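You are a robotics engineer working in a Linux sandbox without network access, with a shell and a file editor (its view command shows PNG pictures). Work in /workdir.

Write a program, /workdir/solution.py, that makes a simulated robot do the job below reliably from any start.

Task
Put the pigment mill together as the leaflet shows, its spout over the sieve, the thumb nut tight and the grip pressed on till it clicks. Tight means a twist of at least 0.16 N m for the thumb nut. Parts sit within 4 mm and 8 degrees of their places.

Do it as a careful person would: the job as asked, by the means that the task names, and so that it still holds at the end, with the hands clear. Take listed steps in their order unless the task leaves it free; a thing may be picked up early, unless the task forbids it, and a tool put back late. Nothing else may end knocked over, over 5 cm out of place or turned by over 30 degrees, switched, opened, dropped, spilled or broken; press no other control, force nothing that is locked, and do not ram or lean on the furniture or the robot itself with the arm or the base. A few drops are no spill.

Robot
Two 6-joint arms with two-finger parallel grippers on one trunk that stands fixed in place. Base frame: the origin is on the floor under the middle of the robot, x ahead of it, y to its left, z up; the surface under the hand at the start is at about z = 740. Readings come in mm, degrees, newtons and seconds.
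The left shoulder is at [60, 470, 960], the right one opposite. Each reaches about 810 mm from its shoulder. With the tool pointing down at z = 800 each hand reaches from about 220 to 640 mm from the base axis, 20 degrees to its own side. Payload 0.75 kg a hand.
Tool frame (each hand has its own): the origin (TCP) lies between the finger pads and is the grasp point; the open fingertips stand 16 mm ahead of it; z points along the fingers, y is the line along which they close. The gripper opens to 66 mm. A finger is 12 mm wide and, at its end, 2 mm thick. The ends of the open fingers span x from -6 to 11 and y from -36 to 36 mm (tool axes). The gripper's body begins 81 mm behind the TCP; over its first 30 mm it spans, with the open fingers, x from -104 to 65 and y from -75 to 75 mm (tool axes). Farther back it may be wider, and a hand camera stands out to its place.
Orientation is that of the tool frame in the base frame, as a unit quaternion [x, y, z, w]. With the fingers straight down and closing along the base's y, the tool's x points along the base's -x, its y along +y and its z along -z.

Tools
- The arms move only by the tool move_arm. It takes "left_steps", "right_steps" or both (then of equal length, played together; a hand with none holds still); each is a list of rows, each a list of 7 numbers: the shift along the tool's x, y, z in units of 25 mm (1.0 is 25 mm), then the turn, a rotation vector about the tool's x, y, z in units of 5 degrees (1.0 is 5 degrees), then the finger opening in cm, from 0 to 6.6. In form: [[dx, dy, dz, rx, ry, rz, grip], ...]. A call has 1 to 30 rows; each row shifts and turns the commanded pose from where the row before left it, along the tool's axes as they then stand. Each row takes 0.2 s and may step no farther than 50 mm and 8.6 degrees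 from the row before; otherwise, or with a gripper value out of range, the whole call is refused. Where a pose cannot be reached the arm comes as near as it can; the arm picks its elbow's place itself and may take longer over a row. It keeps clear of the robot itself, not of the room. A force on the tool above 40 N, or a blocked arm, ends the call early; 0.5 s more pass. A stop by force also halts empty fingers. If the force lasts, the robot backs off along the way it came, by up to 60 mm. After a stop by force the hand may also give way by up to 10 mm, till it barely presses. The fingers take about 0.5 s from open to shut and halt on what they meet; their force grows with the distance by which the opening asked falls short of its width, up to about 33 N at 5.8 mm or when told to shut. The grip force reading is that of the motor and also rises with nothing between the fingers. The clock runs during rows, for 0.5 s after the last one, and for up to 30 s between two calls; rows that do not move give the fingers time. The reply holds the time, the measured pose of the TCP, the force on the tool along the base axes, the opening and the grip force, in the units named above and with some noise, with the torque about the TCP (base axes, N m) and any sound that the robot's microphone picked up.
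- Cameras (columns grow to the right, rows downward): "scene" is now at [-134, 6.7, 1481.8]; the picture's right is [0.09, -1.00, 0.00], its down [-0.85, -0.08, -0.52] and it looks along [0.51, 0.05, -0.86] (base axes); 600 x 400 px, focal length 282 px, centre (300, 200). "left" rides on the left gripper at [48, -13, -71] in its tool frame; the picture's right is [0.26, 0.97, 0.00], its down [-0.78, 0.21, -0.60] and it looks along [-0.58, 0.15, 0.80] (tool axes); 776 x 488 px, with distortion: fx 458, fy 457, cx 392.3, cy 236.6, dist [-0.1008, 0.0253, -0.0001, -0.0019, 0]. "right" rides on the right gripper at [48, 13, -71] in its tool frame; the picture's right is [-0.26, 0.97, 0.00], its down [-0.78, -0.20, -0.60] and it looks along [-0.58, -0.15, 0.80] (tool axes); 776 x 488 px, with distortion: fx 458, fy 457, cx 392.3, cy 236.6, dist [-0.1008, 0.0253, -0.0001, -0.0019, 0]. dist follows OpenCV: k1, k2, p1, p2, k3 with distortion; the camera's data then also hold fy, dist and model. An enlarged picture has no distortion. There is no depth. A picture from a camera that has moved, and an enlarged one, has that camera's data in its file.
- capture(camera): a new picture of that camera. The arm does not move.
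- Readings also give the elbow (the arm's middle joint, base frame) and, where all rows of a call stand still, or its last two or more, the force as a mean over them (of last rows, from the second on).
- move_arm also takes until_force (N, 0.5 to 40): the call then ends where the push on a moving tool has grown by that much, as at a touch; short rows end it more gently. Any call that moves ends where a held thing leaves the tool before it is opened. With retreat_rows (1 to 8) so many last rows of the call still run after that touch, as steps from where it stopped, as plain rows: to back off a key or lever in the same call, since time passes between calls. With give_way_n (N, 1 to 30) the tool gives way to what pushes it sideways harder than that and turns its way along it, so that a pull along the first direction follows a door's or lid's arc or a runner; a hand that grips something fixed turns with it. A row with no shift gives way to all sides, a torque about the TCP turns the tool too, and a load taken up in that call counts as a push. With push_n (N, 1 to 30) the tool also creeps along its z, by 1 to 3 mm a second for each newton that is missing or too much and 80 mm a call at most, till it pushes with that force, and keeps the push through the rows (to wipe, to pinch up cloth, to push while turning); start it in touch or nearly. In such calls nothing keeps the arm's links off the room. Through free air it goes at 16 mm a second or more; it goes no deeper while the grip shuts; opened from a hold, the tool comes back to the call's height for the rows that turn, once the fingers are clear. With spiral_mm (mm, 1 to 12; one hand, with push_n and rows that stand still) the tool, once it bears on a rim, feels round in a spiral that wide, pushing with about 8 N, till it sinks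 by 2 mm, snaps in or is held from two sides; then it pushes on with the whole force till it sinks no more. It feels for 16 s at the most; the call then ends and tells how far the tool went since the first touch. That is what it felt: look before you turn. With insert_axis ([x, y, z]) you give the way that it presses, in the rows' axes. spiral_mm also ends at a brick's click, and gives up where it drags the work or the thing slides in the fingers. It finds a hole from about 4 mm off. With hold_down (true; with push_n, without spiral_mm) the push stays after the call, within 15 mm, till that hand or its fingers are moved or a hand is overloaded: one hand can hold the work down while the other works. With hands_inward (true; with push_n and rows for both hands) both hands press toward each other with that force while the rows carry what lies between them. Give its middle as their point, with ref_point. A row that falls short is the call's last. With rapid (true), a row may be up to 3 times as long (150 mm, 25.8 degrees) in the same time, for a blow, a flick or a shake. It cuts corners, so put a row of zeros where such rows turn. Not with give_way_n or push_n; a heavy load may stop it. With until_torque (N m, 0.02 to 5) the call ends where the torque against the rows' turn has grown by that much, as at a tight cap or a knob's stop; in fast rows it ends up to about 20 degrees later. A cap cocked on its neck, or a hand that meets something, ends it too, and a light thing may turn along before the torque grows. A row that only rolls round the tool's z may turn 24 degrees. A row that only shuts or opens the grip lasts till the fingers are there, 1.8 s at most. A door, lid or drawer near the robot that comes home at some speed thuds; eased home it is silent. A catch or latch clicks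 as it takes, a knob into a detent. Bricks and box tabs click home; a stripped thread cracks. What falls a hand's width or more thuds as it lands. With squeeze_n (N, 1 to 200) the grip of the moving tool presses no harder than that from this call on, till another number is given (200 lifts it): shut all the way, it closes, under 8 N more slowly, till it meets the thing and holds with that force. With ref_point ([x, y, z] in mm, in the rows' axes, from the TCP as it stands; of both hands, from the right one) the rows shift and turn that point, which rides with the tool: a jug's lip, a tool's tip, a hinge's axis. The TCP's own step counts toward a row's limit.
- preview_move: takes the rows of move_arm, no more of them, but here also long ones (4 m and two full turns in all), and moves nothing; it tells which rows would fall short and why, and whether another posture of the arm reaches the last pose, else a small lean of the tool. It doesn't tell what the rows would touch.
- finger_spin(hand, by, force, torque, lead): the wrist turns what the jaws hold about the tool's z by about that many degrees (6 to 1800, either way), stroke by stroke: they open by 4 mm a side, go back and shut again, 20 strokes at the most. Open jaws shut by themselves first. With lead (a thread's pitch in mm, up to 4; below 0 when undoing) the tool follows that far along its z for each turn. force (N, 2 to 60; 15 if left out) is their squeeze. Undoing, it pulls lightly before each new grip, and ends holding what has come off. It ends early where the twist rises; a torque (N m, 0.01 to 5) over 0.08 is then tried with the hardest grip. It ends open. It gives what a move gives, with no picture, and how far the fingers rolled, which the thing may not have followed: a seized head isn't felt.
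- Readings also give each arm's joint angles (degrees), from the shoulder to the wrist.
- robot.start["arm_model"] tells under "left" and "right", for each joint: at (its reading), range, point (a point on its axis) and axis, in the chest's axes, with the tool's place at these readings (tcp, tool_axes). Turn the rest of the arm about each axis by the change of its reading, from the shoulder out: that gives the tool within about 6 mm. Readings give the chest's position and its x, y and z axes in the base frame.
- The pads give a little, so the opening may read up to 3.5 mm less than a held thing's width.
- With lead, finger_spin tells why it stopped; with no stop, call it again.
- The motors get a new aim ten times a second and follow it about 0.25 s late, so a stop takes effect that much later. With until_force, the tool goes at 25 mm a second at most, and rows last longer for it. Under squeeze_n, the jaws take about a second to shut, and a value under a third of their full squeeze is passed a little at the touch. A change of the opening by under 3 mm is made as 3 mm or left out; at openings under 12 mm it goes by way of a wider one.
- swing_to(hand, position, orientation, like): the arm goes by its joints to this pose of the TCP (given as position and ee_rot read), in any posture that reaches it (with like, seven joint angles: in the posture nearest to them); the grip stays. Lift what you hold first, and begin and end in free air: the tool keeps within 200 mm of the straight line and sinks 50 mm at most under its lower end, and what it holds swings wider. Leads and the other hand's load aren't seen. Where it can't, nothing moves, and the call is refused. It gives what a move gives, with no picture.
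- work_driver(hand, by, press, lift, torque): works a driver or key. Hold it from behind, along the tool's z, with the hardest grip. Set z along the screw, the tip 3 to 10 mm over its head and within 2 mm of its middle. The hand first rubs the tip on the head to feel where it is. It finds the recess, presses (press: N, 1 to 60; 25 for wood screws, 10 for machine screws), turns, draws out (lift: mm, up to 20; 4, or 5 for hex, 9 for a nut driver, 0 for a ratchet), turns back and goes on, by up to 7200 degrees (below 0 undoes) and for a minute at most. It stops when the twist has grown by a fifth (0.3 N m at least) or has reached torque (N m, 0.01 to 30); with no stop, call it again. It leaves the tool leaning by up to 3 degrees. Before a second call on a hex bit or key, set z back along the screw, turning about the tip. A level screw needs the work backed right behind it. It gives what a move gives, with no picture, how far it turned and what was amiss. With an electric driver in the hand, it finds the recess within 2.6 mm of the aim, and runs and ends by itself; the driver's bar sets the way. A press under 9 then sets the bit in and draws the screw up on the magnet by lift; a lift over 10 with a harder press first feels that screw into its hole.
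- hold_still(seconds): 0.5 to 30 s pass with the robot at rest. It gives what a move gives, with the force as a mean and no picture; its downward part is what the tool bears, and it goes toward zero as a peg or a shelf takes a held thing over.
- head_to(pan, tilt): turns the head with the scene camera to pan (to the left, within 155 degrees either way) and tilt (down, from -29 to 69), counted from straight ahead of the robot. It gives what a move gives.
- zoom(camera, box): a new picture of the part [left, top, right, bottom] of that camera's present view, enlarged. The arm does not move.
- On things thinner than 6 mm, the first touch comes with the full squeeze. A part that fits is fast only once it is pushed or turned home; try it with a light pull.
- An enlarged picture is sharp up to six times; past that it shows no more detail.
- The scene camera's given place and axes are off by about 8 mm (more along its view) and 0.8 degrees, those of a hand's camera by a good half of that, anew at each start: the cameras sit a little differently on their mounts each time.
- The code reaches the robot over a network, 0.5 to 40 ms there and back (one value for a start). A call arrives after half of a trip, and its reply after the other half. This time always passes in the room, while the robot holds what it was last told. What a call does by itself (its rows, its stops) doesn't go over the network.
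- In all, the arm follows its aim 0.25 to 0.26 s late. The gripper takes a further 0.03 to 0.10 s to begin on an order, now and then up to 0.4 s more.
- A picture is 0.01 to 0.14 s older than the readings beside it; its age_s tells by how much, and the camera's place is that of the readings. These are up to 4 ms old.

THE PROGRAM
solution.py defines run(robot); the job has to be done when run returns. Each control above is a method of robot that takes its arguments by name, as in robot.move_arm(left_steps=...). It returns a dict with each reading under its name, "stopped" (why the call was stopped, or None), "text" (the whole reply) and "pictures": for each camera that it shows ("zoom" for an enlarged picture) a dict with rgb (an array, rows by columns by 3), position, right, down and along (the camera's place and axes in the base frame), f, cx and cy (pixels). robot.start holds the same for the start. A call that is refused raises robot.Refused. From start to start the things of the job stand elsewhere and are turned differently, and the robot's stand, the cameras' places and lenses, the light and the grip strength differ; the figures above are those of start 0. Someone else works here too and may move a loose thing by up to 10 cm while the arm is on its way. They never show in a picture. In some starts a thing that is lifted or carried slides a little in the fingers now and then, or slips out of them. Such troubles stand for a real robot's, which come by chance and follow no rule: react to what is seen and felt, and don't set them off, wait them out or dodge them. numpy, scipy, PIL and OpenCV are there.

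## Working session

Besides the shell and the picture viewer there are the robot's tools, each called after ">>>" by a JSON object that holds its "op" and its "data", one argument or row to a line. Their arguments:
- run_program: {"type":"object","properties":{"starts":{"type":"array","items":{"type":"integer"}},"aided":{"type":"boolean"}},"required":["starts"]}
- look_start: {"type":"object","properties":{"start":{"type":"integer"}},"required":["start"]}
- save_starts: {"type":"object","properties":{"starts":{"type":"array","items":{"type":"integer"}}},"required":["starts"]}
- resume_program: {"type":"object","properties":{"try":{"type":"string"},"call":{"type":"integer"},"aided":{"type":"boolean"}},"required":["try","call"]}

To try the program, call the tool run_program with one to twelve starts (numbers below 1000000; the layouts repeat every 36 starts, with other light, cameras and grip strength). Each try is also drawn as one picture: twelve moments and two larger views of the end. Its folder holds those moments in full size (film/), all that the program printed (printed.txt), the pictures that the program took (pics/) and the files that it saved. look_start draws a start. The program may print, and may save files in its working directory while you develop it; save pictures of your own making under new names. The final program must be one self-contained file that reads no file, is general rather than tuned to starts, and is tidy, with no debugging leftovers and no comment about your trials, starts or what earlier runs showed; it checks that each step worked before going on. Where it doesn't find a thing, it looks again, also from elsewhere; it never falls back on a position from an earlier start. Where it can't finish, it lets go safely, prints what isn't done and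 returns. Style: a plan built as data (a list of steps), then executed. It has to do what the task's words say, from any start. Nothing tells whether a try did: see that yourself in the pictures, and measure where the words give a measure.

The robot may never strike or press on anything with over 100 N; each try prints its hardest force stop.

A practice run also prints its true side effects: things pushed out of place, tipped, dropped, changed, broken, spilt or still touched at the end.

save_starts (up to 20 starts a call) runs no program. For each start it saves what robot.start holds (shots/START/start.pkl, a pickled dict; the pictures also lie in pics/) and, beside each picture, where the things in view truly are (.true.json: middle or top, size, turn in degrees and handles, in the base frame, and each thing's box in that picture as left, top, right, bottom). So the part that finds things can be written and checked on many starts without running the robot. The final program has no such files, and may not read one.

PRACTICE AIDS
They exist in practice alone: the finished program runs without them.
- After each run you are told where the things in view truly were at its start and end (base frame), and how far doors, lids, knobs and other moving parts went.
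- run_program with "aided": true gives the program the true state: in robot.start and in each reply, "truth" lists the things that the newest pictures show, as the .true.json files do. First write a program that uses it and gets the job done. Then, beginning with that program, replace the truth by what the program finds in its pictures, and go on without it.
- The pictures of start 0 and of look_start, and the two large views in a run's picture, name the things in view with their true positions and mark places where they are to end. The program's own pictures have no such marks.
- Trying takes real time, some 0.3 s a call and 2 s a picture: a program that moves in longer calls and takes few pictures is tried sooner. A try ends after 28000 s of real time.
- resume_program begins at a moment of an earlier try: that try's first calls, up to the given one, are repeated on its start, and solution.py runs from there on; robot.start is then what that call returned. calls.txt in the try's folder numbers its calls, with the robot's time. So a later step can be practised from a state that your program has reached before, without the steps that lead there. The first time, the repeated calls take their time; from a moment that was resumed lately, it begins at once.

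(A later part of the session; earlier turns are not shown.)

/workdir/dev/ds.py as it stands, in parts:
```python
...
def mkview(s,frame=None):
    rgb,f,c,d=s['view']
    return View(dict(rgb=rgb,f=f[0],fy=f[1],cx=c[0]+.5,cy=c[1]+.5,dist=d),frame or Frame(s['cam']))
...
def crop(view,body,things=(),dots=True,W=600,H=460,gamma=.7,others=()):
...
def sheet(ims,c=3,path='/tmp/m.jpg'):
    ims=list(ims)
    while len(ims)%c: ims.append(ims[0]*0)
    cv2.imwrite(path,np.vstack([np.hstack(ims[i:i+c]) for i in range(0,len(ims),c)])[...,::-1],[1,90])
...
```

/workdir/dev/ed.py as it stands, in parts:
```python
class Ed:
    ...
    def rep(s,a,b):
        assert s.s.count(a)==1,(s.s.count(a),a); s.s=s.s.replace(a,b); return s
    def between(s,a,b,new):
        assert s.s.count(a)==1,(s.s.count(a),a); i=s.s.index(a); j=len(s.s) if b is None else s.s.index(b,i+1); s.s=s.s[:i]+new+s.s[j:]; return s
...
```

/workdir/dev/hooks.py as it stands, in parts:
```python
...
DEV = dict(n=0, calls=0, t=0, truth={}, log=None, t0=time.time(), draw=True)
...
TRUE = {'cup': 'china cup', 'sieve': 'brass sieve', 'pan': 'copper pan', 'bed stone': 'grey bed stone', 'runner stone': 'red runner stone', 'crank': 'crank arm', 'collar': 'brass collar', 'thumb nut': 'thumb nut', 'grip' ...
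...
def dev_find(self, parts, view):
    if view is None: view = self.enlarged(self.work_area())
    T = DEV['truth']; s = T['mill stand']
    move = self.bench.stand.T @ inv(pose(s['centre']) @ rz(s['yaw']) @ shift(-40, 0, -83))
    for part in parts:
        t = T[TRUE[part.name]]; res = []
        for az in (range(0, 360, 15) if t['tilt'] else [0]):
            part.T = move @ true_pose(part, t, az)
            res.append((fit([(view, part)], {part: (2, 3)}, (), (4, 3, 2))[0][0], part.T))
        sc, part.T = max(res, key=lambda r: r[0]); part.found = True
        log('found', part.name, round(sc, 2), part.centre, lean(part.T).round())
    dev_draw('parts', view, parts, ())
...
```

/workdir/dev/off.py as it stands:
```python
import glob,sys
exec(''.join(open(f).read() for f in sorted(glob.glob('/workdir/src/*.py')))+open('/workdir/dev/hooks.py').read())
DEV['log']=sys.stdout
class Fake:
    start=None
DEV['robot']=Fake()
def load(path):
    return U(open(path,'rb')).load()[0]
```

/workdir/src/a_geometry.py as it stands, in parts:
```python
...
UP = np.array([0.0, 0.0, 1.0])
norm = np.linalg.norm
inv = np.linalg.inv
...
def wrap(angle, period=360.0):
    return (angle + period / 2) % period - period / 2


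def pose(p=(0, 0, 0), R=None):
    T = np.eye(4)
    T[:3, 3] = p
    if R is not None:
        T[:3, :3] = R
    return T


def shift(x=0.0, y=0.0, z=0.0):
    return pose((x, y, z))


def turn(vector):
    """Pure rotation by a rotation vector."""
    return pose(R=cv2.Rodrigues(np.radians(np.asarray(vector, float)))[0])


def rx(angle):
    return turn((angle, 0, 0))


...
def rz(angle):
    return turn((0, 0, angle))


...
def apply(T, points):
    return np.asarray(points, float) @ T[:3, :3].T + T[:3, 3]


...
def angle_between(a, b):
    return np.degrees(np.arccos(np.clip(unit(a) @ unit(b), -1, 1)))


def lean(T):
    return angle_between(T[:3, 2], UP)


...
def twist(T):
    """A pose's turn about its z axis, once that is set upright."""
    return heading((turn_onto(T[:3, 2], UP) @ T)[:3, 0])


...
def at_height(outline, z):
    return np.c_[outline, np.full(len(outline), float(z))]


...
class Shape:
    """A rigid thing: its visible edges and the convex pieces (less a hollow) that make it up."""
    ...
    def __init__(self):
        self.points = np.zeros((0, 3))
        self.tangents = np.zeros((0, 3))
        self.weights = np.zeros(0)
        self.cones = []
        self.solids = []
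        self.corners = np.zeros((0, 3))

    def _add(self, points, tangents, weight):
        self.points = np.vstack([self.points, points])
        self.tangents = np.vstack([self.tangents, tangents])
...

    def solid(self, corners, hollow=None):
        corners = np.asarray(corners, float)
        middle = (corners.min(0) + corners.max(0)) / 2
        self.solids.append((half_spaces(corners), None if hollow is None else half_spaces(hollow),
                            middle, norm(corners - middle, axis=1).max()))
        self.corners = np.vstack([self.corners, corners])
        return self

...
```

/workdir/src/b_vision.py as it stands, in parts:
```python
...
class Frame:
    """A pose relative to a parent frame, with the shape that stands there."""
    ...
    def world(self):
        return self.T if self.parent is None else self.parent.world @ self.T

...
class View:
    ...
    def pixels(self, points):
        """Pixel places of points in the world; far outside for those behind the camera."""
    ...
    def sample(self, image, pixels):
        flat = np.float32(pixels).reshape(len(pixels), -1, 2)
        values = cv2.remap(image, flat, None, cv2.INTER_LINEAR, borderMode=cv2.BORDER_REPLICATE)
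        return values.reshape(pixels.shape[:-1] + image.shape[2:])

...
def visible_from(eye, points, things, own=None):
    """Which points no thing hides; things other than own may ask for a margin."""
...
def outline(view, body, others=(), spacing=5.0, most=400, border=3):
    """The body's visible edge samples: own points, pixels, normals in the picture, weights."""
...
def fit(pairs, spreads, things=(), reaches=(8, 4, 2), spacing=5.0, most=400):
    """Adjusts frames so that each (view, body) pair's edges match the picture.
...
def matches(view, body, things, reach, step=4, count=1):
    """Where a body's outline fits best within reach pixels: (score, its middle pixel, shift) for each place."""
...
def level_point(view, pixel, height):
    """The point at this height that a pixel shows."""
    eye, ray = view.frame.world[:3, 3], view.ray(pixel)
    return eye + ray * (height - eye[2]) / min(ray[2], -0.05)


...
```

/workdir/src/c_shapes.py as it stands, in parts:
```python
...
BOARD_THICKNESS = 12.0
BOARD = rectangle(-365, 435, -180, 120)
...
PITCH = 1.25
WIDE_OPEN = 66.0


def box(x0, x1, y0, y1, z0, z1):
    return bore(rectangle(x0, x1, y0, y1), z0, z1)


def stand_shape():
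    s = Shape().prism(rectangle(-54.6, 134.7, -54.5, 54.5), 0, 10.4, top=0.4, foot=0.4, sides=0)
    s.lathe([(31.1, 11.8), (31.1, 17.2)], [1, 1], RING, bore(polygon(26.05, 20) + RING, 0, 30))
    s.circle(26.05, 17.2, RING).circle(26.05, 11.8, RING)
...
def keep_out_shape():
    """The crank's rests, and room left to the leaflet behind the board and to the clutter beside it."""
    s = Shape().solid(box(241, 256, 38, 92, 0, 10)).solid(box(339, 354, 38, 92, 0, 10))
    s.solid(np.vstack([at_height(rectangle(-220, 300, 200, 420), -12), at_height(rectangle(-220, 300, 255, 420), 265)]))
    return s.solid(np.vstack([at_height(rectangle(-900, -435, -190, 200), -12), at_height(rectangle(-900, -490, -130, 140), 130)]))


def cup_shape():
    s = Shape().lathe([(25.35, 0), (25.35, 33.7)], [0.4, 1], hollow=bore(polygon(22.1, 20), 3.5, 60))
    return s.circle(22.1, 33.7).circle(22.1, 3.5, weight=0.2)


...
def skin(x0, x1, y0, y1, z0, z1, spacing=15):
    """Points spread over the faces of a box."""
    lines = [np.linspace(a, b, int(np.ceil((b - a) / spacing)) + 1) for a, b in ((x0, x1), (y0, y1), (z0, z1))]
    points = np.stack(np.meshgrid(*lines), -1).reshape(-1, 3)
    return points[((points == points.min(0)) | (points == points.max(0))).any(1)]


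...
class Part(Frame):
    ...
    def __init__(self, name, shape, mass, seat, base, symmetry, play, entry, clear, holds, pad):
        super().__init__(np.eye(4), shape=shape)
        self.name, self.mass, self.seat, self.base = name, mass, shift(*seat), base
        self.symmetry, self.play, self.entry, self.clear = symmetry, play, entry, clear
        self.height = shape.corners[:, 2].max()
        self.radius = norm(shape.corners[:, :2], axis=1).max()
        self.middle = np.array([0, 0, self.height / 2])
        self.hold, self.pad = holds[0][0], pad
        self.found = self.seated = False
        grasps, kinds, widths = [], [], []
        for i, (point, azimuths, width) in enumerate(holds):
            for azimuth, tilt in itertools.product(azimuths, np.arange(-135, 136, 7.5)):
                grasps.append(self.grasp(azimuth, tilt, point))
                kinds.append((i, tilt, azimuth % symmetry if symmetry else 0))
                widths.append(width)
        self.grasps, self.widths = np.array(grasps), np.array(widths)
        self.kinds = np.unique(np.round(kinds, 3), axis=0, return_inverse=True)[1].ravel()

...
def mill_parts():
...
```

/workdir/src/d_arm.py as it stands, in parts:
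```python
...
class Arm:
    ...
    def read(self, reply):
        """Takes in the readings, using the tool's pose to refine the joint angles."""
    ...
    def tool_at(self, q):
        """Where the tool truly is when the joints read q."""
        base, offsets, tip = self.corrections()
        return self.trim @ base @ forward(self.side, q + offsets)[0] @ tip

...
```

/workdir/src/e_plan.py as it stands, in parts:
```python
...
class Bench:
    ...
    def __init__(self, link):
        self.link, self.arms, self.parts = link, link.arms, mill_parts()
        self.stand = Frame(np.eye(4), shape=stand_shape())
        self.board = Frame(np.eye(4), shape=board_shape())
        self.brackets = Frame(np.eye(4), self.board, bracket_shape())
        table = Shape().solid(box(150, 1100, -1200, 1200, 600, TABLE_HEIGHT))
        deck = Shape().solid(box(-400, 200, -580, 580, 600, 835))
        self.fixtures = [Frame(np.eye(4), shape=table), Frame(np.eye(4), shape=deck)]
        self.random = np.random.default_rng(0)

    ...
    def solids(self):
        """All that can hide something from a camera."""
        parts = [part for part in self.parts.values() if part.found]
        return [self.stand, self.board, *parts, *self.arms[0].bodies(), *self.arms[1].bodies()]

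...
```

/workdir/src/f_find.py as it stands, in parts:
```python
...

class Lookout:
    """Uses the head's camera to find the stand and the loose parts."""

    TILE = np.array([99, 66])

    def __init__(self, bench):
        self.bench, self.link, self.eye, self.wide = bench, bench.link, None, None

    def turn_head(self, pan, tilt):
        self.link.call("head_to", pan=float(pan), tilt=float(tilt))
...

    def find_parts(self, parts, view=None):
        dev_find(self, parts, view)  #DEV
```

View /tmp/m.jpg

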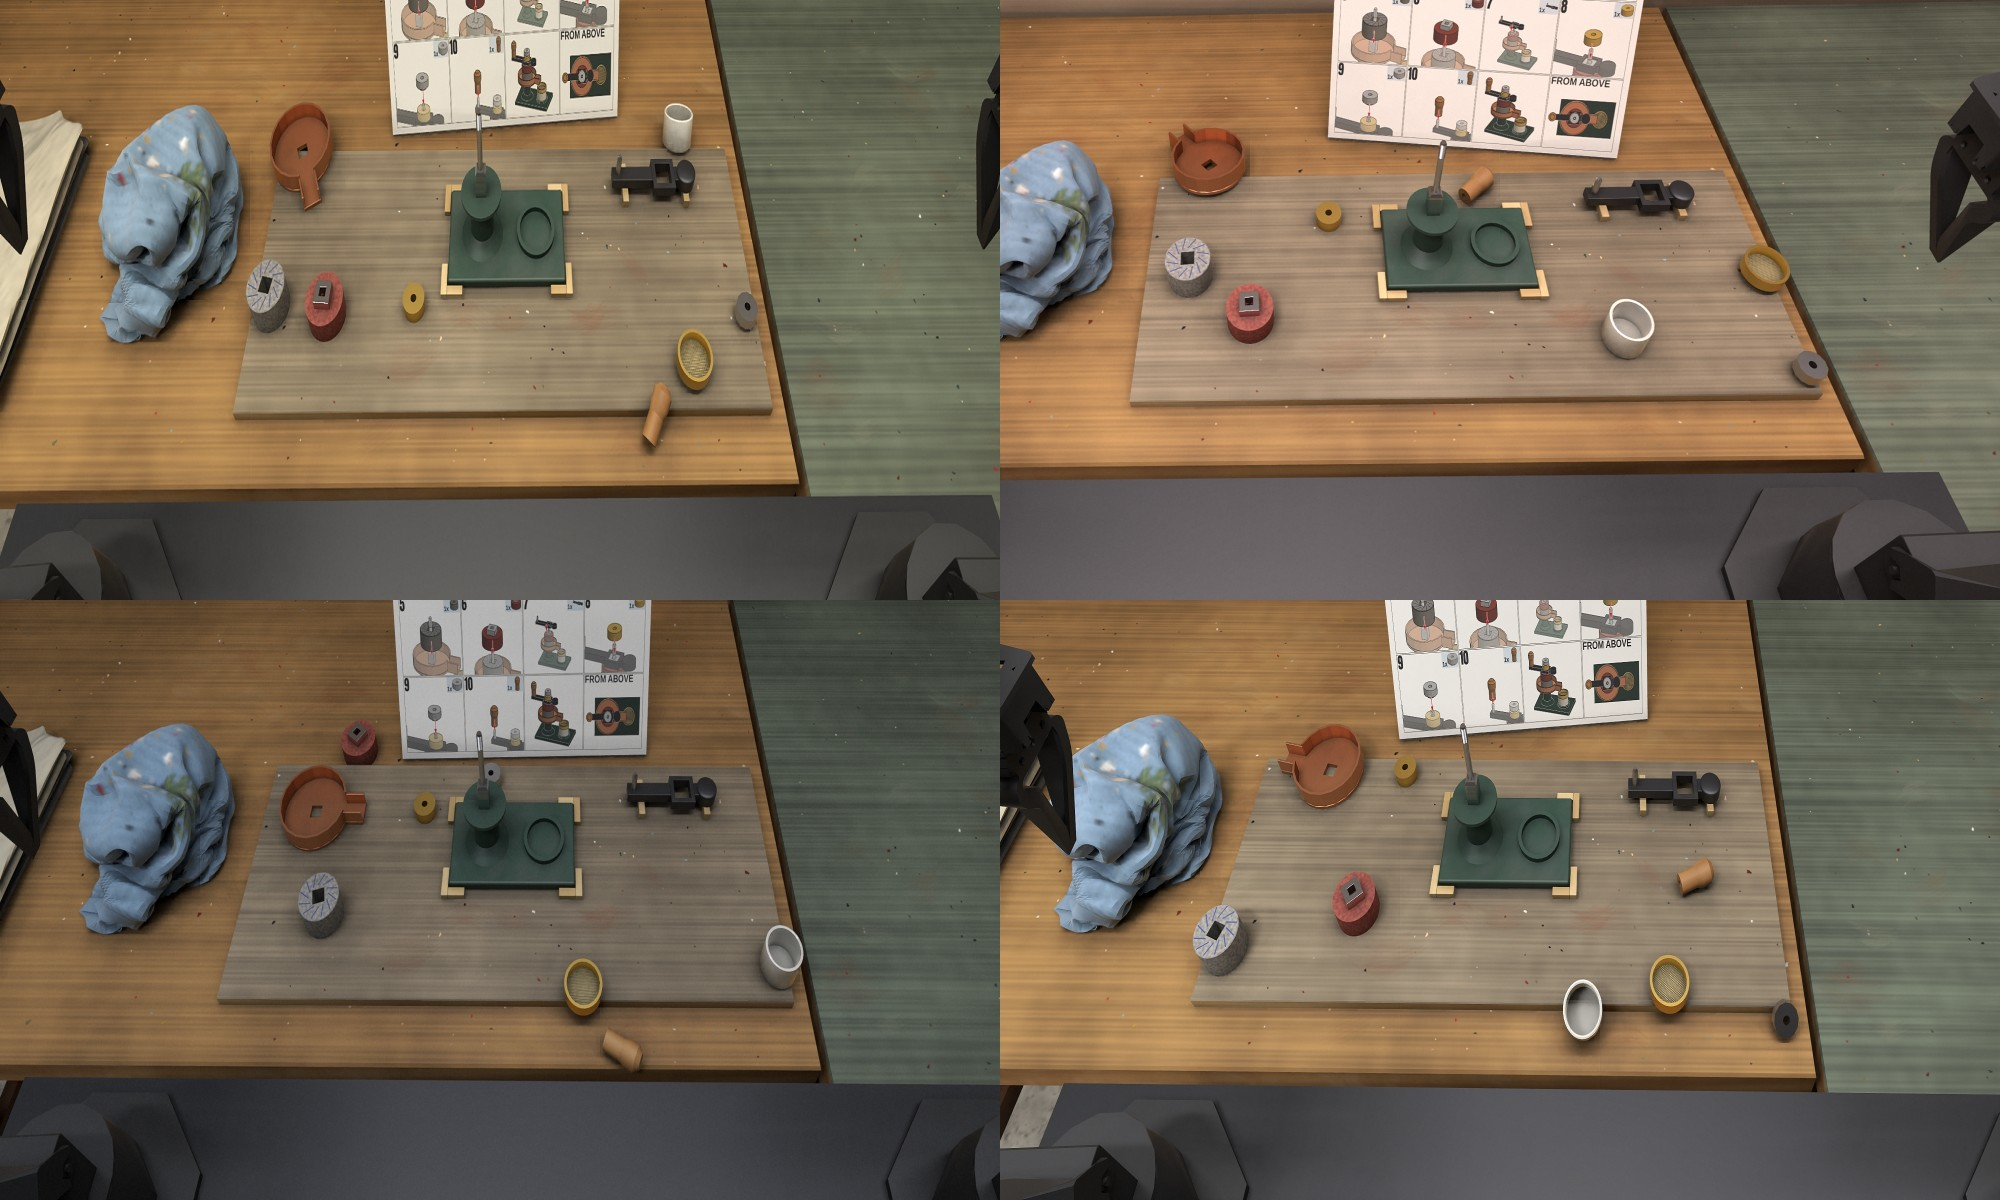

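```bash
cd /workdir; cat > dev/sv.py <<'E'
exec(open('/workdir/dev/ds.py').read())
def survey(n):
    s=pickle.load(open(f'/workdir/data/survey/{n}.pkl','rb')); f=load('/workdir/runs/016_start18/ck_ready.pkl')
    b=f.bench; b.parts=f.parts=mill_parts(); b.board.T=b.stand.T=s['board']; b.stand.shape=stand_shape()
    for a,q in zip(f.arms,s['q']): a.calibration[:]=0; a.trim=np.eye(4); a.q=q; a.tool.T=a.tool_at(q)
    v=mkview(s); f.lookout.eye=v.frame; DEV['truth']=s['truth']; DEV['draw']=False
    return f,v,s
E
cat > /tmp/gt.py <<'E'
exec(open('/workdir/dev/sv.py').read())
DEV['log']=open('/dev/null','w')
GT={};C={}
for n in range(36,56):
    f,v,s=survey(n); dev_find(f.lookout,list(f.parts.values()),v)
    GT[n]={k:p.T for k,p in f.parts.items()}
    g=np.stack(np.meshgrid(np.linspace(-350,420,40),np.linspace(-170,110,15)),-1).reshape(-1,2)
    px=v.pixels(apply(s['board'],at_height(g,0))); bt=np.median(v.sample(v.tones,px[:,None])[:,0],0)
    g=np.stack(np.meshgrid(np.linspace(-350,400,40),np.linspace(-230,-195,5)),-1).reshape(-1,2)
    px=v.pixels(apply(s['board'],at_height(g,-12))); tt=np.median(v.sample(v.tones,px[:,None])[:,0],0)
    print(n,'board',bt,'table',tt-bt)
    for k,p in f.parts.items():
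        m=np.zeros(v.rgb.shape[:2],np.uint8); px=outline(v,p,(),2,2000)[1]
        lo,hi=px.min(0).astype(int),px.max(0).astype(int)
        gg=np.stack(np.meshgrid(np.arange(lo[0],hi[0],2),np.arange(lo[1],hi[1],2)),-1).reshape(-1,2)
        eye=v.frame.world[:3,3]; rays=np.c_[(gg-v.centre)/v.f,np.ones(len(gg))]@v.frame.world[:3,:3].T
        inside=~visible_from(eye,eye+rays*2000,[p]); gg=gg[inside]
        C.setdefault(k,[]).append(v.tones[gg[:,1],gg[:,0]]-bt)
pickle.dump((GT,C),open('data/survey/gt.pkl','wb'))
for k,c in C.items():
    med=np.array([np.median(x,0) for x in c]); a=np.vstack(c)
    print(k,'median',med.mean(0),'sd of medians',med.std(0),'pix p15/85',np.percentile(a,15,axis=0),np.percentile(a,85,axis=0))
E
python3 /tmp/gt.py
```

```text
36 board [4.99 0.14 0.3 ] table [0.01 0.16 0.29]
37 board [5.03 0.12 0.24] table [0.04 0.16 0.3 ]
38 board [4.92 0.07 0.19] table [0.04 0.17 0.3 ]
39 board [4.98 0.13 0.24] table [0.02 0.17 0.3 ]
40 board [4.9  0.08 0.2 ] table [0.03 0.18 0.29]
41 board [4.84 0.11 0.21] table [0.04 0.17 0.3 ]
42 board [4.99 0.04 0.11] table [0.05 0.16 0.3 ]
43 board [4.96 0.09 0.25] table [0.04 0.16 0.29]
44 board [5.05 0.19 0.28] table [0.02 0.16 0.3 ]
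45 board [5.   0.12 0.23] table [0.02 0.16 0.3 ]
46 board [4.92 0.11 0.28] table [0.01 0.17 0.29]
47 board [4.87 0.07 0.16] table [0.02 0.17 0.29]
48 board [4.86 0.07 0.19] table [0.04 0.18 0.3 ]
49 board [4.83 0.13 0.24] table [0.04 0.17 0.29]
50 board [4.82 0.07 0.17] table [0.05 0.18 0.3 ]
51 board [4.84 0.1  0.18] table [0.03 0.17 0.29]
52 board [4.79 0.1  0.18] table [0.02 0.17 0.29]
53 board [4.88 0.06 0.18] table [0.06 0.17 0.3 ]
54 board [5.05 0.05 0.17] table [0.05 0.16 0.3 ]
55 board [4.94 0.12 0.25] table [0.06 0.16 0.3 ]
cup median [ 0.05 -0.09 -0.14] sd of medians [0.05 0.01 0.01] pix p15/85 [-0.18 -0.1  -0.17] [ 0.3  -0.02 -0.03]
sieve median [-0.09  0.06  0.3 ] sd of medians [0.12 0.05 0.14] pix p15/85 [-0.42 -0.01  0.12] [0.12 0.19 0.65]
pan median [-0.32  0.4   0.37] sd of medians [0.07 0.02 0.02] pix p15/85 [-0.55  0.36  0.32] [-0.2   0.54  0.49]
bed stone median [ 0.07 -0.08 -0.17] sd of medians [0.06 0.   0.01] pix p15/85 [-0.51 -0.11 -0.23] [ 0.25 -0.05 -0.1 ]
runner stone median [-0.23  0.47  0.15] sd of medians [0.1  0.01 0.02] pix p15/85 [-0.76  0.21 -0.01] [-0.1   0.51  0.19]
crank median [-0.66 -0.08 -0.21] sd of medians [0.02 0.   0.01] pix p15/85 [-1.   -0.1  -0.24] [-0.54 -0.03 -0.09]
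collar median [-0.14  0.15  0.54] sd of medians [0.14 0.02 0.02] pix p15/85 [-0.49  0.12  0.47] [-0.03  0.19  0.62]
thumb nut median [-0.09 -0.07 -0.18] sd of medians [0.32 0.05 0.09] pix p15/85 [-0.58 -0.11 -0.23] [ 0.06 -0.   -0.01]
grip median [-0.04  0.23  0.35] sd of medians [0.05 0.01 0.01] pix p15/85 [-0.42  0.19  0.28] [0.09 0.26 0.39]
```

```bash
cd /workdir; cp -r src /tmp/src_bak_$(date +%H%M); cat dev/ed.py; python3 - <<'E'
exec(open('/workdir/dev/ed.py').read())
with Ed('src/a_geometry.py') as e:
    e.rep('''        self.corners = np.zeros((0, 3))

''','''        self.corners = np.zeros((0, 3))
        self.skin = np.zeros((0, 3))

''')
    e.rep('''    def solid(self, corners, hollow=None):
        corners = np.asarray(corners, float)
''','''    def solid(self, corners, hollow=None):
        """A convex piece between two outlines with the same number of corners."""
        corners = np.asarray(corners, float)
        self.skin = np.vstack([self.skin, *np.linspace(*np.split(corners, 2), 5)])
''')
with Ed('src/c_shapes.py') as e:
    e.rep('''WIDE_OPEN = 66.0

''','''WIDE_OPEN = 66.0
CRANK_RESTS = ((241, 256, 38, 92, 0, 10), (339, 354, 38, 92, 0, 10))

# Brightness, redness and yellowness, as against the board.
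TABLE_TONE = (0.03, 0.165, 0.295)
TONES = {"cup": (0.05, -0.08, -0.14), "sieve": (-0.1, 0.13, 0.5), "pan": (-0.33, 0.43, 0.39),
         "bed stone": (-0.05, -0.08, -0.17), "runner stone": (-0.3, 0.46, 0.14), "crank": (-0.75, -0.08, -0.2),
         "collar": (-0.18, 0.15, 0.54), "thumb nut": (-0.2, -0.08, -0.19), "grip": (-0.08, 0.235, 0.35)}

''')
    e.rep('''    s = Shape().solid(box(241, 256, 38, 92, 0, 10)).solid(box(339, 354, 38, 92, 0, 10))
''','''    s = Shape().solid(box(*CRANK_RESTS[0])).solid(box(*CRANK_RESTS[1]))
''')
    e.rep('''def cup_shape():''','''def ground(points):
    """The height of what bears things at these points, all in the board's frame."""
    x, y, height = points[..., 0], points[..., 1], np.full(points.shape[:-1], -BOARD_THICKNESS)
    for x0, x1, y0, y1, _, top in ((*BOARD[:2, 0], *BOARD[1:3, 1], 0, 0), (-55, 135, -55, 55, 0, 11), *CRANK_RESTS):
        height[(x > x0 + 2) & (x < x1 - 2) & (y > y0 + 2) & (y < y1 - 2)] = top
    return height


def cup_shape():''')
with Ed('src/f_find.py') as e:
    e.between('    def find_parts(self, parts, view=None):','  #DEV\n','''    def ground_map(self, view):
        """Points all over the work area, and their tones as against the board's (not a number where unseen)."""
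        low, high = BOARD.min(0) - self.MARGIN, BOARD.max(0) + self.MARGIN
        grid = np.stack(np.meshgrid(*(np.arange(a, b, self.CELL) for a, b in zip(low, high))), -1)
        points = np.insert(grid, 2, 8, -1)
        pixels = view.pixels(apply(self.bench.board.world, points))
        tones, seen = view.sample(view.tones, pixels), view.inside(pixels)
        below = (tones - (ground(points) < 0)[..., None] * TABLE_TONE)[seen & (np.abs(grid - BOARD.mean(0)) < np.ptp(BOARD, axis=0) / 2 + 30).all(-1)]
        base = np.median(below, axis=0) if len(below) else np.zeros(3)
        return apply(self.bench.board.world, points), np.where(seen[..., None], tones - base, np.nan), base

    def blobs(self, view, part, things, count):
        """The points at which the view has most of the part's colour, in a patch of its size."""
        points, tones, _ = self.ground_map(view)
        like = np.float32(np.nan_to_num(likeness(tones, part)))
        some = np.nonzero(like > 0.15)
        like[some] *= visible_from(view.frame.world[:3, 3], points[some] - 8 * UP, things)
        size = (part.girth + part.height / 2) / 3.5 / self.CELL
        contrast = cv2.GaussianBlur(like, (0, 0), size) - 0.7 * cv2.GaussianBlur(like, (0, 0), 3 * size)
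        peaks = (contrast >= cv2.dilate(contrast, np.ones((int(4 * size) | 1,) * 2, np.uint8))) & (contrast > 0.3 * contrast.max())
        return points[peaks][np.argsort(-contrast[peaks])[:count]]

    def postures(self, part, point):
        """The ways in which a part may lie at a point, each with a handicap for being unusual."""
        flat = [(rz(yaw), 0.0 if part.name != "grip" else 0.05) for yaw in range(0, max(part.symmetry, 1), 15)]
        over = [(R @ rx(180), 0.06) for R, _ in flat]
        lying = [(rz(yaw) @ rx(90), 0.0 if part.name == "grip" else 0.03) for yaw in range(0, 360, 18)]
        steepest = np.degrees(np.arcsin(min(BOARD_THICKNESS / part.girth, 0.75)))
        inside = apply(inv(self.bench.board.world), point)[:2]
        postures = flat + over + lying
        for axis, side in itertools.product((0, 1), (-1, 1)):
            if abs(side * inside[axis] - (side * BOARD[:, axis]).max()) < max(part.radius, part.height) + 15:
                hinge = np.cross(UP, self.bench.board.world[:3, axis] * side)
                tipped = lying if part.name == "grip" else flat
                postures += [(turn(hinge * steepest * share) @ R, handicap + 0.01) for R, handicap in tipped for share in (0.5, 0.85)]
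        return postures

    def let_rest(self, view, part):
        """Moves a part along the line of sight till it lies on the ground."""
        ray = part.centre - view.frame.world[:3, 3]
        moves = np.outer(np.arange(-50, 50, 1.0), ray / ray[2])
        points = apply(inv(self.bench.board.world), apply(part.T, part.shape.skin) + moves[:, None])
        part.T = pose(moves[((points[..., 2] - ground(points)).min(1) > -0.5).argmax()]) @ part.T

    def judge(self, view, part, things):
        """Refines a loose part's pose; returns how well its edges and its colour match, and how much of it is in view."""
        fit([(view, part)], {part: (3, 3, 3, 5, 5, 5)}, things, (8, 5, 3), most=200)
        self.let_rest(view, part)
        score, count = fit([(view, part)], {part: (2, 2, 0.5, 2, 2, 2)}, things, (3, 2), most=200)[0]
        points = apply(part.T, 0.7 * part.shape.skin + 0.3 * part.shape.skin.mean(0))
        pixels = view.pixels(points)
        shown = view.inside(pixels) & visible_from(view.frame.world[:3, 3], points, things)
        if shown.mean() < 0.25:
            return 0.0, shown.mean()
        colour = likeness(view.sample(view.tones, pixels[shown, None])[:, 0] - self.ground_map(view)[2], part).mean()
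        DEV['judge'] = (score, colour, shown.mean())  #DEV
        return score * min(0.5 + colour, 1) * min(0.7 + 0.5 * shown.mean(), 1), shown.mean()

    def search(self, view, part):
        """Looks for a loose part anywhere in the view."""
        things, results = self.screens(part), []
        for point in self.blobs(view, part, things, 4):
            trials, pixel = [], view.pixels(point)
            scale = view.f[0] / norm(point - view.frame.world[:3, 3])
            for R, handicap in self.postures(part, point):
                part.T = pose(point) @ R @ pose(-part.shape.skin.mean(0))
                for score, _, offset in matches(view, part, things, (8 + part.radius / 3) * scale):
                    trials.append((score - handicap, handicap, pose(level_point(view, pixel + offset, point[2]) - point) @ part.T))
            for _, handicap, part.T in sorted(trials, key=lambda trial: -trial[0])[:6]:
                self.let_rest(view, part)
                results.append((self.judge(view, part, things)[0] - handicap, part.T))
                DEV.setdefault('res', []).append((results[-1][0], DEV.get('judge'), part.T))  #DEV
        score, part.T = max(results, key=lambda result: result[0], default=(0, part.T))
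        return score

    def screens(self, part):
        return [thing for thing in self.bench.solids() + self.bench.fixtures[1:2] if thing is not part and thing is not self.bench.board]

    def find_parts(self, parts, view=None):
        dev_find(self, parts, view)  #DEV
''') if False else None
E
cat dev/ed.py
```

```text
class Ed:
    def __init__(s,p): s.p='/workdir/'+p; s.s=open(s.p).read()
    def rep(s,a,b):
        assert s.s.count(a)==1,(s.s.count(a),a); s.s=s.s.replace(a,b); return s
    def between(s,a,b,new):
        assert s.s.count(a)==1,(s.s.count(a),a); i=s.s.index(a); j=len(s.s) if b is None else s.s.index(b,i+1); s.s=s.s[:i]+new+s.s[j:]; return s
    def __enter__(s): return s
    def __exit__(s,t,*a):
        if t is None: open(s.p,'w').write(s.s)
class Ed:
    def __init__(s,p): s.p='/workdir/'+p; s.s=open(s.p).read()
    def rep(s,a,b):
        assert s.s.count(a)==1,(s.s.count(a),a); s.s=s.s.replace(a,b); return s
    def between(s,a,b,new):
        assert s.s.count(a)==1,(s.s.count(a),a); i=s.s.index(a); j=len(s.s) if b is None else s.s.index(b,i+1); s.s=s.s[:i]+new+s.s[j:]; return s
    def __enter__(s): return s
    def __exit__(s,t,*a):
        if t is None: open(s.p,'w').write(s.s)
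```

```bash
cd /workdir; python3 - <<'E'
exec(open('/workdir/dev/ed.py').read())
with Ed('src/c_shapes.py') as e:
    e.rep('''        self.middle = np.array([0, 0, self.height / 2])
''','''        self.girth = shape.corners[:, 1].max()
        self.middle = np.array([0, 0, self.height / 2])
''')
with Ed('src/f_find.py') as e:
    e.rep('''class Lookout:
    """Uses the head's''','''class Search:
    """Looks for loose parts in one view: by their colour first, then by their edges."""

    MARGIN, CELL = 130.0, 2.5

    def __init__(self, bench, view):
        self.bench, self.view, self.eye = bench, view, view.frame.world[:3, 3]
        lines = (np.arange(low - self.MARGIN, high + self.MARGIN, self.CELL) for low, high in zip(BOARD.min(0), BOARD.max(0)))
        grid = np.insert(np.stack(np.meshgrid(*lines), -1), 2, 8, -1)
        self.points = apply(bench.board.world, grid)
        pixels = view.pixels(self.points)
        self.tones, self.seen = view.sample(view.tones, pixels), view.inside(pixels)
        near = self.seen & (np.abs(grid[..., :2] - BOARD.mean(0)) < np.ptp(BOARD, axis=0) / 2 + 40).all(-1)
        bare = (self.tones - (ground(grid) < 0)[..., None] * TABLE_TONE)[near][::7]
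        bare = bare[visible_from(self.eye, self.points[near][::7], self.screens())]
        self.board_tone = np.median(bare, axis=0) if len(bare) else np.median(view.tones[::9, ::9], axis=(0, 1)) - TABLE_TONE

    def screens(self, part=None):
        return [thing for thing in self.bench.solids() + [self.bench.deck] if thing not in (part, self.bench.board)]

    def likeness(self, tones, part):
        """How much more like the part than like the board or the table these tones are, from 0 to 1."""
        def like(tone, spread):
            return np.exp(-0.5 * (((tones - self.board_tone - tone) / spread) ** 2).sum(-1))

        own = like(TONES[part.name], np.array([0.38, 0.05, 0.08]) + 0.2 * np.abs(TONES[part.name]) * (0, 1, 1))
        return own / (own + 2 * like(0, (0.5, 0.028, 0.04)) + 2 * like(TABLE_TONE, (0.5, 0.03, 0.06)) + 0.1)

    def blobs(self, part, count):
        """The points at which there is most of the part's colour, in a patch of its size."""
        like = np.float32(self.likeness(self.tones, part) * self.seen)
        some = np.nonzero(like > 0.15)
        like[some] *= visible_from(self.eye, self.points[some], self.screens(part))
        size = (part.girth + part.height / 2) / 3.5 / self.CELL
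        contrast = cv2.GaussianBlur(like, (0, 0), size) - 0.7 * cv2.GaussianBlur(like, (0, 0), 3 * size)
        peaks = contrast >= cv2.dilate(contrast, np.ones((int(4 * size) | 1,) * 2, np.uint8))
        peaks &= contrast > max(0.3 * contrast.max(), 0.05)
        return self.points[peaks][np.argsort(-contrast[peaks])[:count]]

    def postures(self, part, point):
        """The ways in which a part may lie at a point, each with a handicap for being unusual."""
        rolls = part.name == "grip"
        upright = [(rz(yaw), 0.05 * rolls) for yaw in range(0, max(part.symmetry, 1), 15)]
        lying = [(rz(yaw) @ rx(90), 0.04 * (not rolls)) for yaw in range(0, 360, 18)]
        postures = upright + lying + [(R @ rx(180), 0.07) for R, _ in upright]
        steepest = np.degrees(np.arcsin(min(BOARD_THICKNESS / part.girth, 0.7)))
        board = self.bench.board.world
        for axis, side in itertools.product((0, 1), (-1, 1)):
            if abs(side * apply(inv(board), point)[axis] - (side * BOARD[:, axis]).max()) < max(part.radius, part.height) + 15:
                hinge = np.cross(UP, board[:3, axis] * side) * steepest
                postures += [(turn(hinge * share) @ R, 0.01) for R, _ in (lying if rolls else upright) for share in (0.5, 0.85)]
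        return postures

    def let_rest(self, part):
        """Moves a part along the line of sight till it lies on the ground."""
        ray = part.centre - self.eye
        moves = np.outer(np.arange(-50, 50, 0.7), ray / ray[2])
        points = apply(inv(self.bench.board.world), apply(part.T, part.shape.skin) + moves[:, None])
        part.T = pose(moves[((points[..., 2] - ground(points)).min(1) > -0.7).argmax()]) @ part.T

    def core(self, part):
        """The pixels of points inside the part, and which of them are in view."""
        points = apply(part.world, 0.7 * part.shape.skin + 0.3 * part.shape.skin.mean(0))
        pixels = self.view.pixels(points)
        return pixels, self.view.inside(pixels) & visible_from(self.eye, points, self.screens(part))

    def refine(self, part):
        """Refines a part's pose; returns how well its edges and its colour match."""
        view, things = self.view, self.screens(part) + [self.bench.board]
        coarse = view.f[0] / norm(part.centre - self.eye) * np.array([4, 2.5, 1.5])
        fit([(view, part)], {part: (3, 3, 3, 5, 5, 5)}, things, coarse.round(), most=200)
        if not part.on_mill:
            self.let_rest(part)
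        edges = fit([(view, part)], {part: (2, 2, 0.5, 2, 2, 2)}, things, (3, 2), most=200)[0][0]
        pixels, shown = self.core(part)
        if shown.mean() < 0.25:
            return 0.0
        colour = self.likeness(view.sample(view.tones, pixels[shown, None])[:, 0], part).mean()
        DEV['judge'] = np.array([edges, colour, shown.mean()])  #DEV
        return edges * min(0.4 + 1.2 * colour, 1) * min(0.7 + 0.5 * shown.mean(), 1)

    def find(self, part):
        """The part's likeliest pose anywhere in the view, with its score."""
        view, things, results = self.view, self.screens(part), [(0.0, part.T)]
        for point in self.blobs(part, 4):
            trials, pixel = [], view.pixels(point)
            scale = view.f[0] / norm(point - self.eye)
            for R, handicap in self.postures(part, point):
                part.T = pose(point) @ R @ pose(-part.shape.skin.mean(0))
                for score, _, offset in matches(view, part, things, (8 + part.radius / 3) * scale):
                    trials.append((score - handicap, handicap, pose(level_point(view, pixel + offset, point[2]) - point) @ part.T))
            for _, handicap, T in sorted(trials, key=lambda trial: -trial[0])[:6]:
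                part.T = T
                self.let_rest(part)
                results.append((self.refine(part) - handicap, part.T))
                DEV.setdefault('res', []).append((results[-1][0], DEV.get('judge'), part.T))  #DEV
        return max(results, key=lambda result: result[0])


class Lookout:
    """Uses the head's''')
with Ed('src/e_plan.py') as e:
    e.rep('''        deck = Shape().solid(box(-400, 200, -580, 580, 600, 835))
        self.fixtures = [Frame(np.eye(4), shape=table), Frame(np.eye(4), shape=deck)]
''','''        self.deck = Frame(np.eye(4), shape=Shape().solid(box(-400, 200, -580, 580, 600, 835)))
        self.fixtures = [Frame(np.eye(4), shape=table), self.deck]
''')
with Ed('src/c_shapes.py') as e:
    e.rep('''self.found = self.seated = False''','''self.found = self.on_mill = self.seated = False''')
with Ed('dev/sv.py') as e:
    e.rep('''    v=mkview(s);''','''    b.deck=b.fixtures[1]
    v=mkview(s);''')
E
cat > dev/det.py <<'E'
exec(open('/workdir/dev/sv.py').read())
GT,_=pickle.load(open('/workdir/data/survey/gt.pkl','rb'))
ORDER=['pan','crank','runner stone','cup','bed stone','sieve','collar','grip','thumb nut']
ims=[]
for n in map(int,sys.argv[2:]):
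    f,v,s=survey(n); t0=time.time(); S=Search(f.bench,v); out=[]
    tr=s['truth']; st=tr['mill stand']; move=f.bench.stand.T@inv(pose(st['centre'])@rz(st['yaw'])@shift(-40,0,-83))
    for k in ORDER:
        p=f.parts[k]; DEV['res']=[]; sc,p.T=S.find(p); p.found=sc>.3
        t=tr[TRUE[k]]; c=p.shape.corners; d=apply(p.T,(c.min(0)+c.max(0))/2)-apply(move,t['centre'])
        best=max(DEV['res'],key=lambda r:r[0],default=(0,0))
        other=max([r[0] for r in DEV['res'] if norm(r[2][:3,3]-p.T[:3,3])>60],default=0)
        alt=max([r[0] for r in DEV['res'] if norm(r[2][:3,3]-p.T[:3,3])<=60 and angle_between(r[2][:3,2],p.T[:3,2])>20],default=0)
        dy=wrap(twist(inv(move)@p.T)-t['yaw'],p.symmetry) if p.symmetry else 0
        bad=norm(d)>4 or abs(lean(p.T)-t['tilt'])>6 or abs(dy)>6 or sc<.5 or other>sc-.15
        if bad: print(n,k,f'{sc:.2f}',best[1],f'other {other:.2f} alt {alt:.2f}',d,f"tilt {lean(p.T):.0f}/{t['tilt']} dyaw {dy:.0f}"); ims.append(crop(v,p,W=300,H=240))
        out.append(f'{sc:.2f}/{other:.2f}/{alt:.2f}')
    print(n,f'{time.time()-t0:.0f}s',*out,flush=True)
if ims: sheet(ims,6,f'/tmp/m{sys.argv[1]}.jpg')
E
export OMP_NUM_THREADS=1 OPENBLAS_NUM_THREADS=1; python3 dev/det.py a $(seq 36 45) > /tmp/a.txt 2>&1 & python3 dev/det.py b $(seq 46 55) > /tmp/b.txt 2>&1; wait; cat /tmp/a.txt /tmp/b.txt
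```

```text
36 cup 0.76 [0.77 0.88 1.  ] other 0.71 alt 0.54 [ 0.42 -0.35  0.43] tilt 22/22 dyaw 0
36 bed stone 0.82 [0.82 0.78 1.  ] other 0.68 alt 0.77 [ 0.86  0.6  -0.39] tilt 0/0 dyaw -1
36 12s 0.84/0.23/0.00 0.71/0.23/0.51 0.88/0.37/0.68 0.76/0.71/0.54 0.82/0.68/0.77 0.81/0.34/0.52 0.87/0.49/0.79 0.72/0.37/0.50 0.63/0.39/0.41
37 bed stone 0.78 [0.78 0.79 1.  ] other 0.66 alt 0.73 [ 1.16  0.5  -0.44] tilt 0/0 dyaw 0
37 12s 0.84/0.27/0.65 0.69/0.21/0.49 0.85/0.31/0.62 0.86/0.52/0.74 0.78/0.66/0.73 0.79/0.29/0.56 0.77/0.33/0.69 0.79/0.38/0.54 0.69/0.39/0.40
38 cup 0.87 [0.87 0.75 1.  ] other 0.76 alt 0.59 [ 0.35 -0.25 -0.66] tilt 1/0 dyaw 0
38 bed stone 0.78 [0.78 0.76 1.  ] other 0.69 alt 0.72 [ 0.99  0.57 -0.83] tilt 0/0 dyaw -1
38 sieve 0.28 [0.37 0.39 1.  ] other 0.23 alt 0.28 [ 97.37 -56.24  19.89] tilt 89/27 dyaw 0
38 12s 0.80/0.23/0.00 0.68/0.20/0.49 0.79/0.32/0.00 0.87/0.76/0.59 0.78/0.69/0.72 0.28/0.23/0.28 0.84/0.38/0.78 0.77/0.35/0.47 0.69/0.37/0.52
39 cup 0.87 [0.87 0.79 1.  ] other 0.75 alt 0.65 [-0.   -0.17 -0.44] tilt 1/0 dyaw 0
39 bed stone 0.82 [0.82 0.71 1.  ] other 0.70 alt 0.75 [ 0.7   0.74 -0.28] tilt 0/0 dyaw -1
39 sieve 0.30 [0.3  0.67 1.  ] other 0.23 alt 0.23 [151.5  385.26   6.02] tilt 5/23 dyaw 0
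39 collar 0.31 [0.38 0.42 1.  ] other 0.23 alt 0.30 [-128.84 -690.46   10.57] tilt 81/0 dyaw 0
39 grip 0.38 [0.38 0.7  0.97] other 0.38 alt 0.27 [236.52 667.45  -0.08] tilt 90/86 dyaw 0
39 12s 0.84/0.23/0.60 0.72/0.23/0.50 0.86/0.35/0.65 0.87/0.75/0.65 0.82/0.70/0.75 0.30/0.23/0.23 0.31/0.23/0.30 0.38/0.38/0.27 0.71/0.35/0.40
40 cup 0.83 [0.83 0.78 1.  ] other 0.71 alt 0.60 [ 0.2  -0.53 -0.38] tilt 1/0 dyaw 0
40 bed stone 0.81 [0.81 0.82 1.  ] other 0.66 alt 0.74 [ 1.25  0.24 -0.71] tilt 0/0 dyaw 1
40 thumb nut 0.61 [0.61 0.6  1.  ] other 0.57 alt 0.37 [-0.05 -0.14  0.56] tilt 1/0 dyaw 0
40 16s 0.70/0.17/0.00 0.73/0.30/0.52 0.87/0.25/0.66 0.83/0.71/0.60 0.81/0.66/0.74 0.90/0.22/0.60 0.87/0.34/0.80 0.66/0.34/0.00 0.61/0.57/0.37
41 cup 0.84 [0.84 0.68 1.  ] other 0.73 alt 0.64 [ 0.45 -0.22 -0.92] tilt 1/0 dyaw 0
41 bed stone 0.77 [0.77 0.77 1.  ] other 0.65 alt 0.70 [ 0.94  0.54 -0.58] tilt 0/0 dyaw 0
41 16s 0.79/0.18/0.57 0.67/0.26/0.45 0.76/0.27/0.00 0.84/0.73/0.64 0.77/0.65/0.70 0.86/0.19/0.55 0.81/0.24/0.75 0.80/0.45/0.35 0.58/0.36/0.39
42 17s 0.84/0.20/0.57 0.70/0.25/0.46 0.85/0.25/0.61 0.82/0.50/0.64 0.82/0.64/0.00 0.68/0.27/0.31 0.83/0.41/0.76 0.82/0.48/0.53 0.59/0.37/0.40
43 cup 0.76 [0.8  0.58 1.  ] other 0.76 alt 0.33 [ 41.07 104.61   1.82] tilt 88/22 dyaw 0
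43 grip 0.37 [0.41 0.42 1.  ] other 0.36 alt 0.27 [441.44  56.44  -3.21] tilt 92/103 dyaw 0
43 16s 0.84/0.22/0.00 0.70/0.26/0.51 0.88/0.35/0.65 0.76/0.76/0.33 0.82/0.66/0.75 0.76/0.24/0.50 0.89/0.41/0.80 0.37/0.36/0.27 0.68/0.36/0.55
44 cup 0.84 [0.84 0.83 1.  ] other 0.71 alt 0.72 [-0.52 -0.07 -0.45] tilt 0/0 dyaw 0
44 bed stone 0.76 [0.76 0.76 1.  ] other 0.65 alt 0.71 [ 0.66  0.7  -0.9 ] tilt 0/0 dyaw -0
44 18s 0.80/0.20/0.00 0.69/0.31/0.51 0.87/0.25/0.62 0.84/0.71/0.72 0.76/0.65/0.71 0.85/0.23/0.51 0.83/0.27/0.77 0.73/0.36/0.38 0.73/0.37/0.53
45 cup 0.80 [0.81 0.78 1.  ] other 0.74 alt 0.42 [-1.94  0.21 -1.15] tilt 21/25 dyaw 0
45 sieve 0.22 [0.26 0.53 1.  ] other 0.19 alt 0.22 [258.14 398.37  15.79] tilt 92/0 dyaw 0
45 thumb nut 0.28 [0.28 0.73 1.  ] other 0.24 alt 0.23 [361.75 570.32  -3.75] tilt 8/43 dyaw 0
45 17s 0.85/0.19/0.69 0.76/0.20/0.50 0.88/0.25/0.63 0.80/0.74/0.42 0.81/0.44/0.71 0.22/0.19/0.22 0.86/0.28/0.79 0.77/0.31/0.39 0.28/0.24/0.23
46 cup 0.85 [0.85 0.83 1.  ] other 0.74 alt 0.74 [-0.2  -0.32 -0.41] tilt 0/0 dyaw 0
46 bed stone 0.77 [0.77 0.73 1.  ] other 0.67 alt 0.70 [ 0.77  0.54 -0.7 ] tilt 0/0 dyaw -1
46 sieve 0.29 [0.33 0.55 1.  ] other 0.29 alt 0.20 [79.17 72.9  19.76] tilt 85/28 dyaw 0
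46 14s 0.86/0.21/0.61 0.73/0.22/0.50 0.87/0.29/0.67 0.85/0.74/0.74 0.77/0.67/0.70 0.29/0.29/0.20 0.81/0.38/0.34 0.81/0.34/0.37 0.66/0.40/0.39
47 cup 0.87 [0.88 0.79 1.  ] other 0.73 alt 0.72 [ 0.7  -0.79 -0.69] tilt 0/0 dyaw 0
47 bed stone 0.80 [0.8  0.73 1.  ] other 0.66 alt 0.75 [ 0.89  0.71 -0.68] tilt 0/0 dyaw -1
47 11s 0.80/0.17/0.00 0.70/0.14/0.50 0.89/0.31/0.65 0.87/0.73/0.72 0.80/0.66/0.75 0.71/0.23/0.48 0.88/0.30/0.79 0.79/0.30/0.58 0.60/0.39/0.38
48 bed stone 0.78 [0.78 0.73 1.  ] other 0.65 alt 0.73 [-0.13  0.8  -0.31] tilt 0/0 dyaw 0
48 thumb nut 0.34 [0.38 0.54 1.  ] other 0.34 alt 0.24 [375.35 541.34   0.91] tilt 91/90 dyaw 0
48 15s 0.87/0.18/0.69 0.74/0.26/0.51 0.90/0.26/0.64 0.85/0.70/0.71 0.78/0.65/0.73 0.77/0.18/0.49 0.87/0.40/0.81 0.77/0.52/0.33 0.34/0.34/0.24
49 bed stone 0.80 [0.8  0.75 1.  ] other 0.66 alt 0.73 [ 0.56  0.77 -0.62] tilt 0/0 dyaw -0
49 13s 0.87/0.19/0.76 0.75/0.22/0.53 0.89/0.23/0.65 0.89/0.73/0.71 0.80/0.66/0.73 0.65/0.19/0.45 0.88/0.29/0.80 0.76/0.26/0.40 0.61/0.38/0.38
50 bed stone 0.78 [0.78 0.75 1.  ] other 0.65 alt 0.70 [ 0.03  0.49 -0.51] tilt 0/0 dyaw -0
50 15s 0.84/0.16/0.63 0.76/0.30/0.51 0.88/0.28/0.62 0.84/0.47/0.71 0.78/0.65/0.70 0.75/0.18/0.45 0.79/0.50/0.43 0.81/0.33/0.38 0.75/0.26/0.43
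51 cup 0.88 [0.88 0.84 1.  ] other 0.74 alt 0.73 [ 0.32 -0.67 -0.94] tilt 0/0 dyaw 0
51 bed stone 0.77 [0.77 0.74 1.  ] other 0.67 alt 0.71 [ 0.6   0.58 -0.89] tilt 0/0 dyaw 0
51 12s 0.83/0.18/0.56 0.73/0.16/0.50 0.84/0.30/0.65 0.88/0.74/0.73 0.77/0.67/0.71 0.87/0.24/0.58 0.84/0.30/0.79 0.73/0.35/0.43 0.59/0.42/0.34
52 bed stone 0.75 [0.75 0.75 1.  ] other 0.63 alt 0.70 [ 0.06  0.42 -0.47] tilt 0/0 dyaw 0
52 grip 0.39 [0.49 0.33 1.  ] other 0.31 alt 0.34 [444.47  -9.84   0.47] tilt 90/86 dyaw 0
52 14s 0.84/0.21/0.62 0.70/0.33/0.48 0.83/0.26/0.61 0.85/0.68/0.60 0.75/0.63/0.70 0.66/0.22/0.44 0.83/0.23/0.76 0.39/0.31/0.34 0.69/0.40/0.46
53 cup 0.85 [0.85 0.83 1.  ] other 0.72 alt 0.73 [-0.44 -0.18 -0.33] tilt 1/0 dyaw 0
53 bed stone 0.77 [0.77 0.72 1.  ] other 0.67 alt 0.71 [ 1.    0.61 -0.94] tilt 0/0 dyaw 0
53 thumb nut 0.40 [0.44 0.74 1.  ] other 0.30 alt 0.35 [370.41 413.04   5.38] tilt 84/22 dyaw 0
53 13s 0.86/0.14/0.00 0.73/0.20/0.50 0.89/0.29/0.66 0.85/0.72/0.73 0.77/0.67/0.71 0.76/0.33/0.46 0.86/0.34/0.79 0.80/0.38/0.45 0.40/0.30/0.35
54 cup 0.84 [0.84 0.78 1.  ] other 0.74 alt 0.72 [-0.5 -0.4 -0.6] tilt 0/0 dyaw 0
54 bed stone 0.80 [0.8  0.71 1.  ] other 0.66 alt 0.73 [ 0.85  0.84 -0.63] tilt 0/0 dyaw -0
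54 16s 0.82/0.21/0.59 0.69/0.21/0.47 0.86/0.30/0.62 0.84/0.74/0.72 0.80/0.66/0.73 0.81/0.24/0.42 0.83/0.34/0.77 0.82/0.59/0.44 0.73/0.36/0.44
55 thumb nut 0.50 [0.51 0.68 1.  ] other 0.37 alt 0.35 [352.7  -54.03   2.06] tilt 42/19 dyaw 0
55 15s 0.87/0.19/0.72 0.74/0.20/0.52 0.87/0.28/0.67 0.87/0.44/0.72 0.78/0.58/0.76 0.79/0.32/0.54 0.80/0.41/0.29 0.80/0.28/0.53 0.50/0.37/0.35
```

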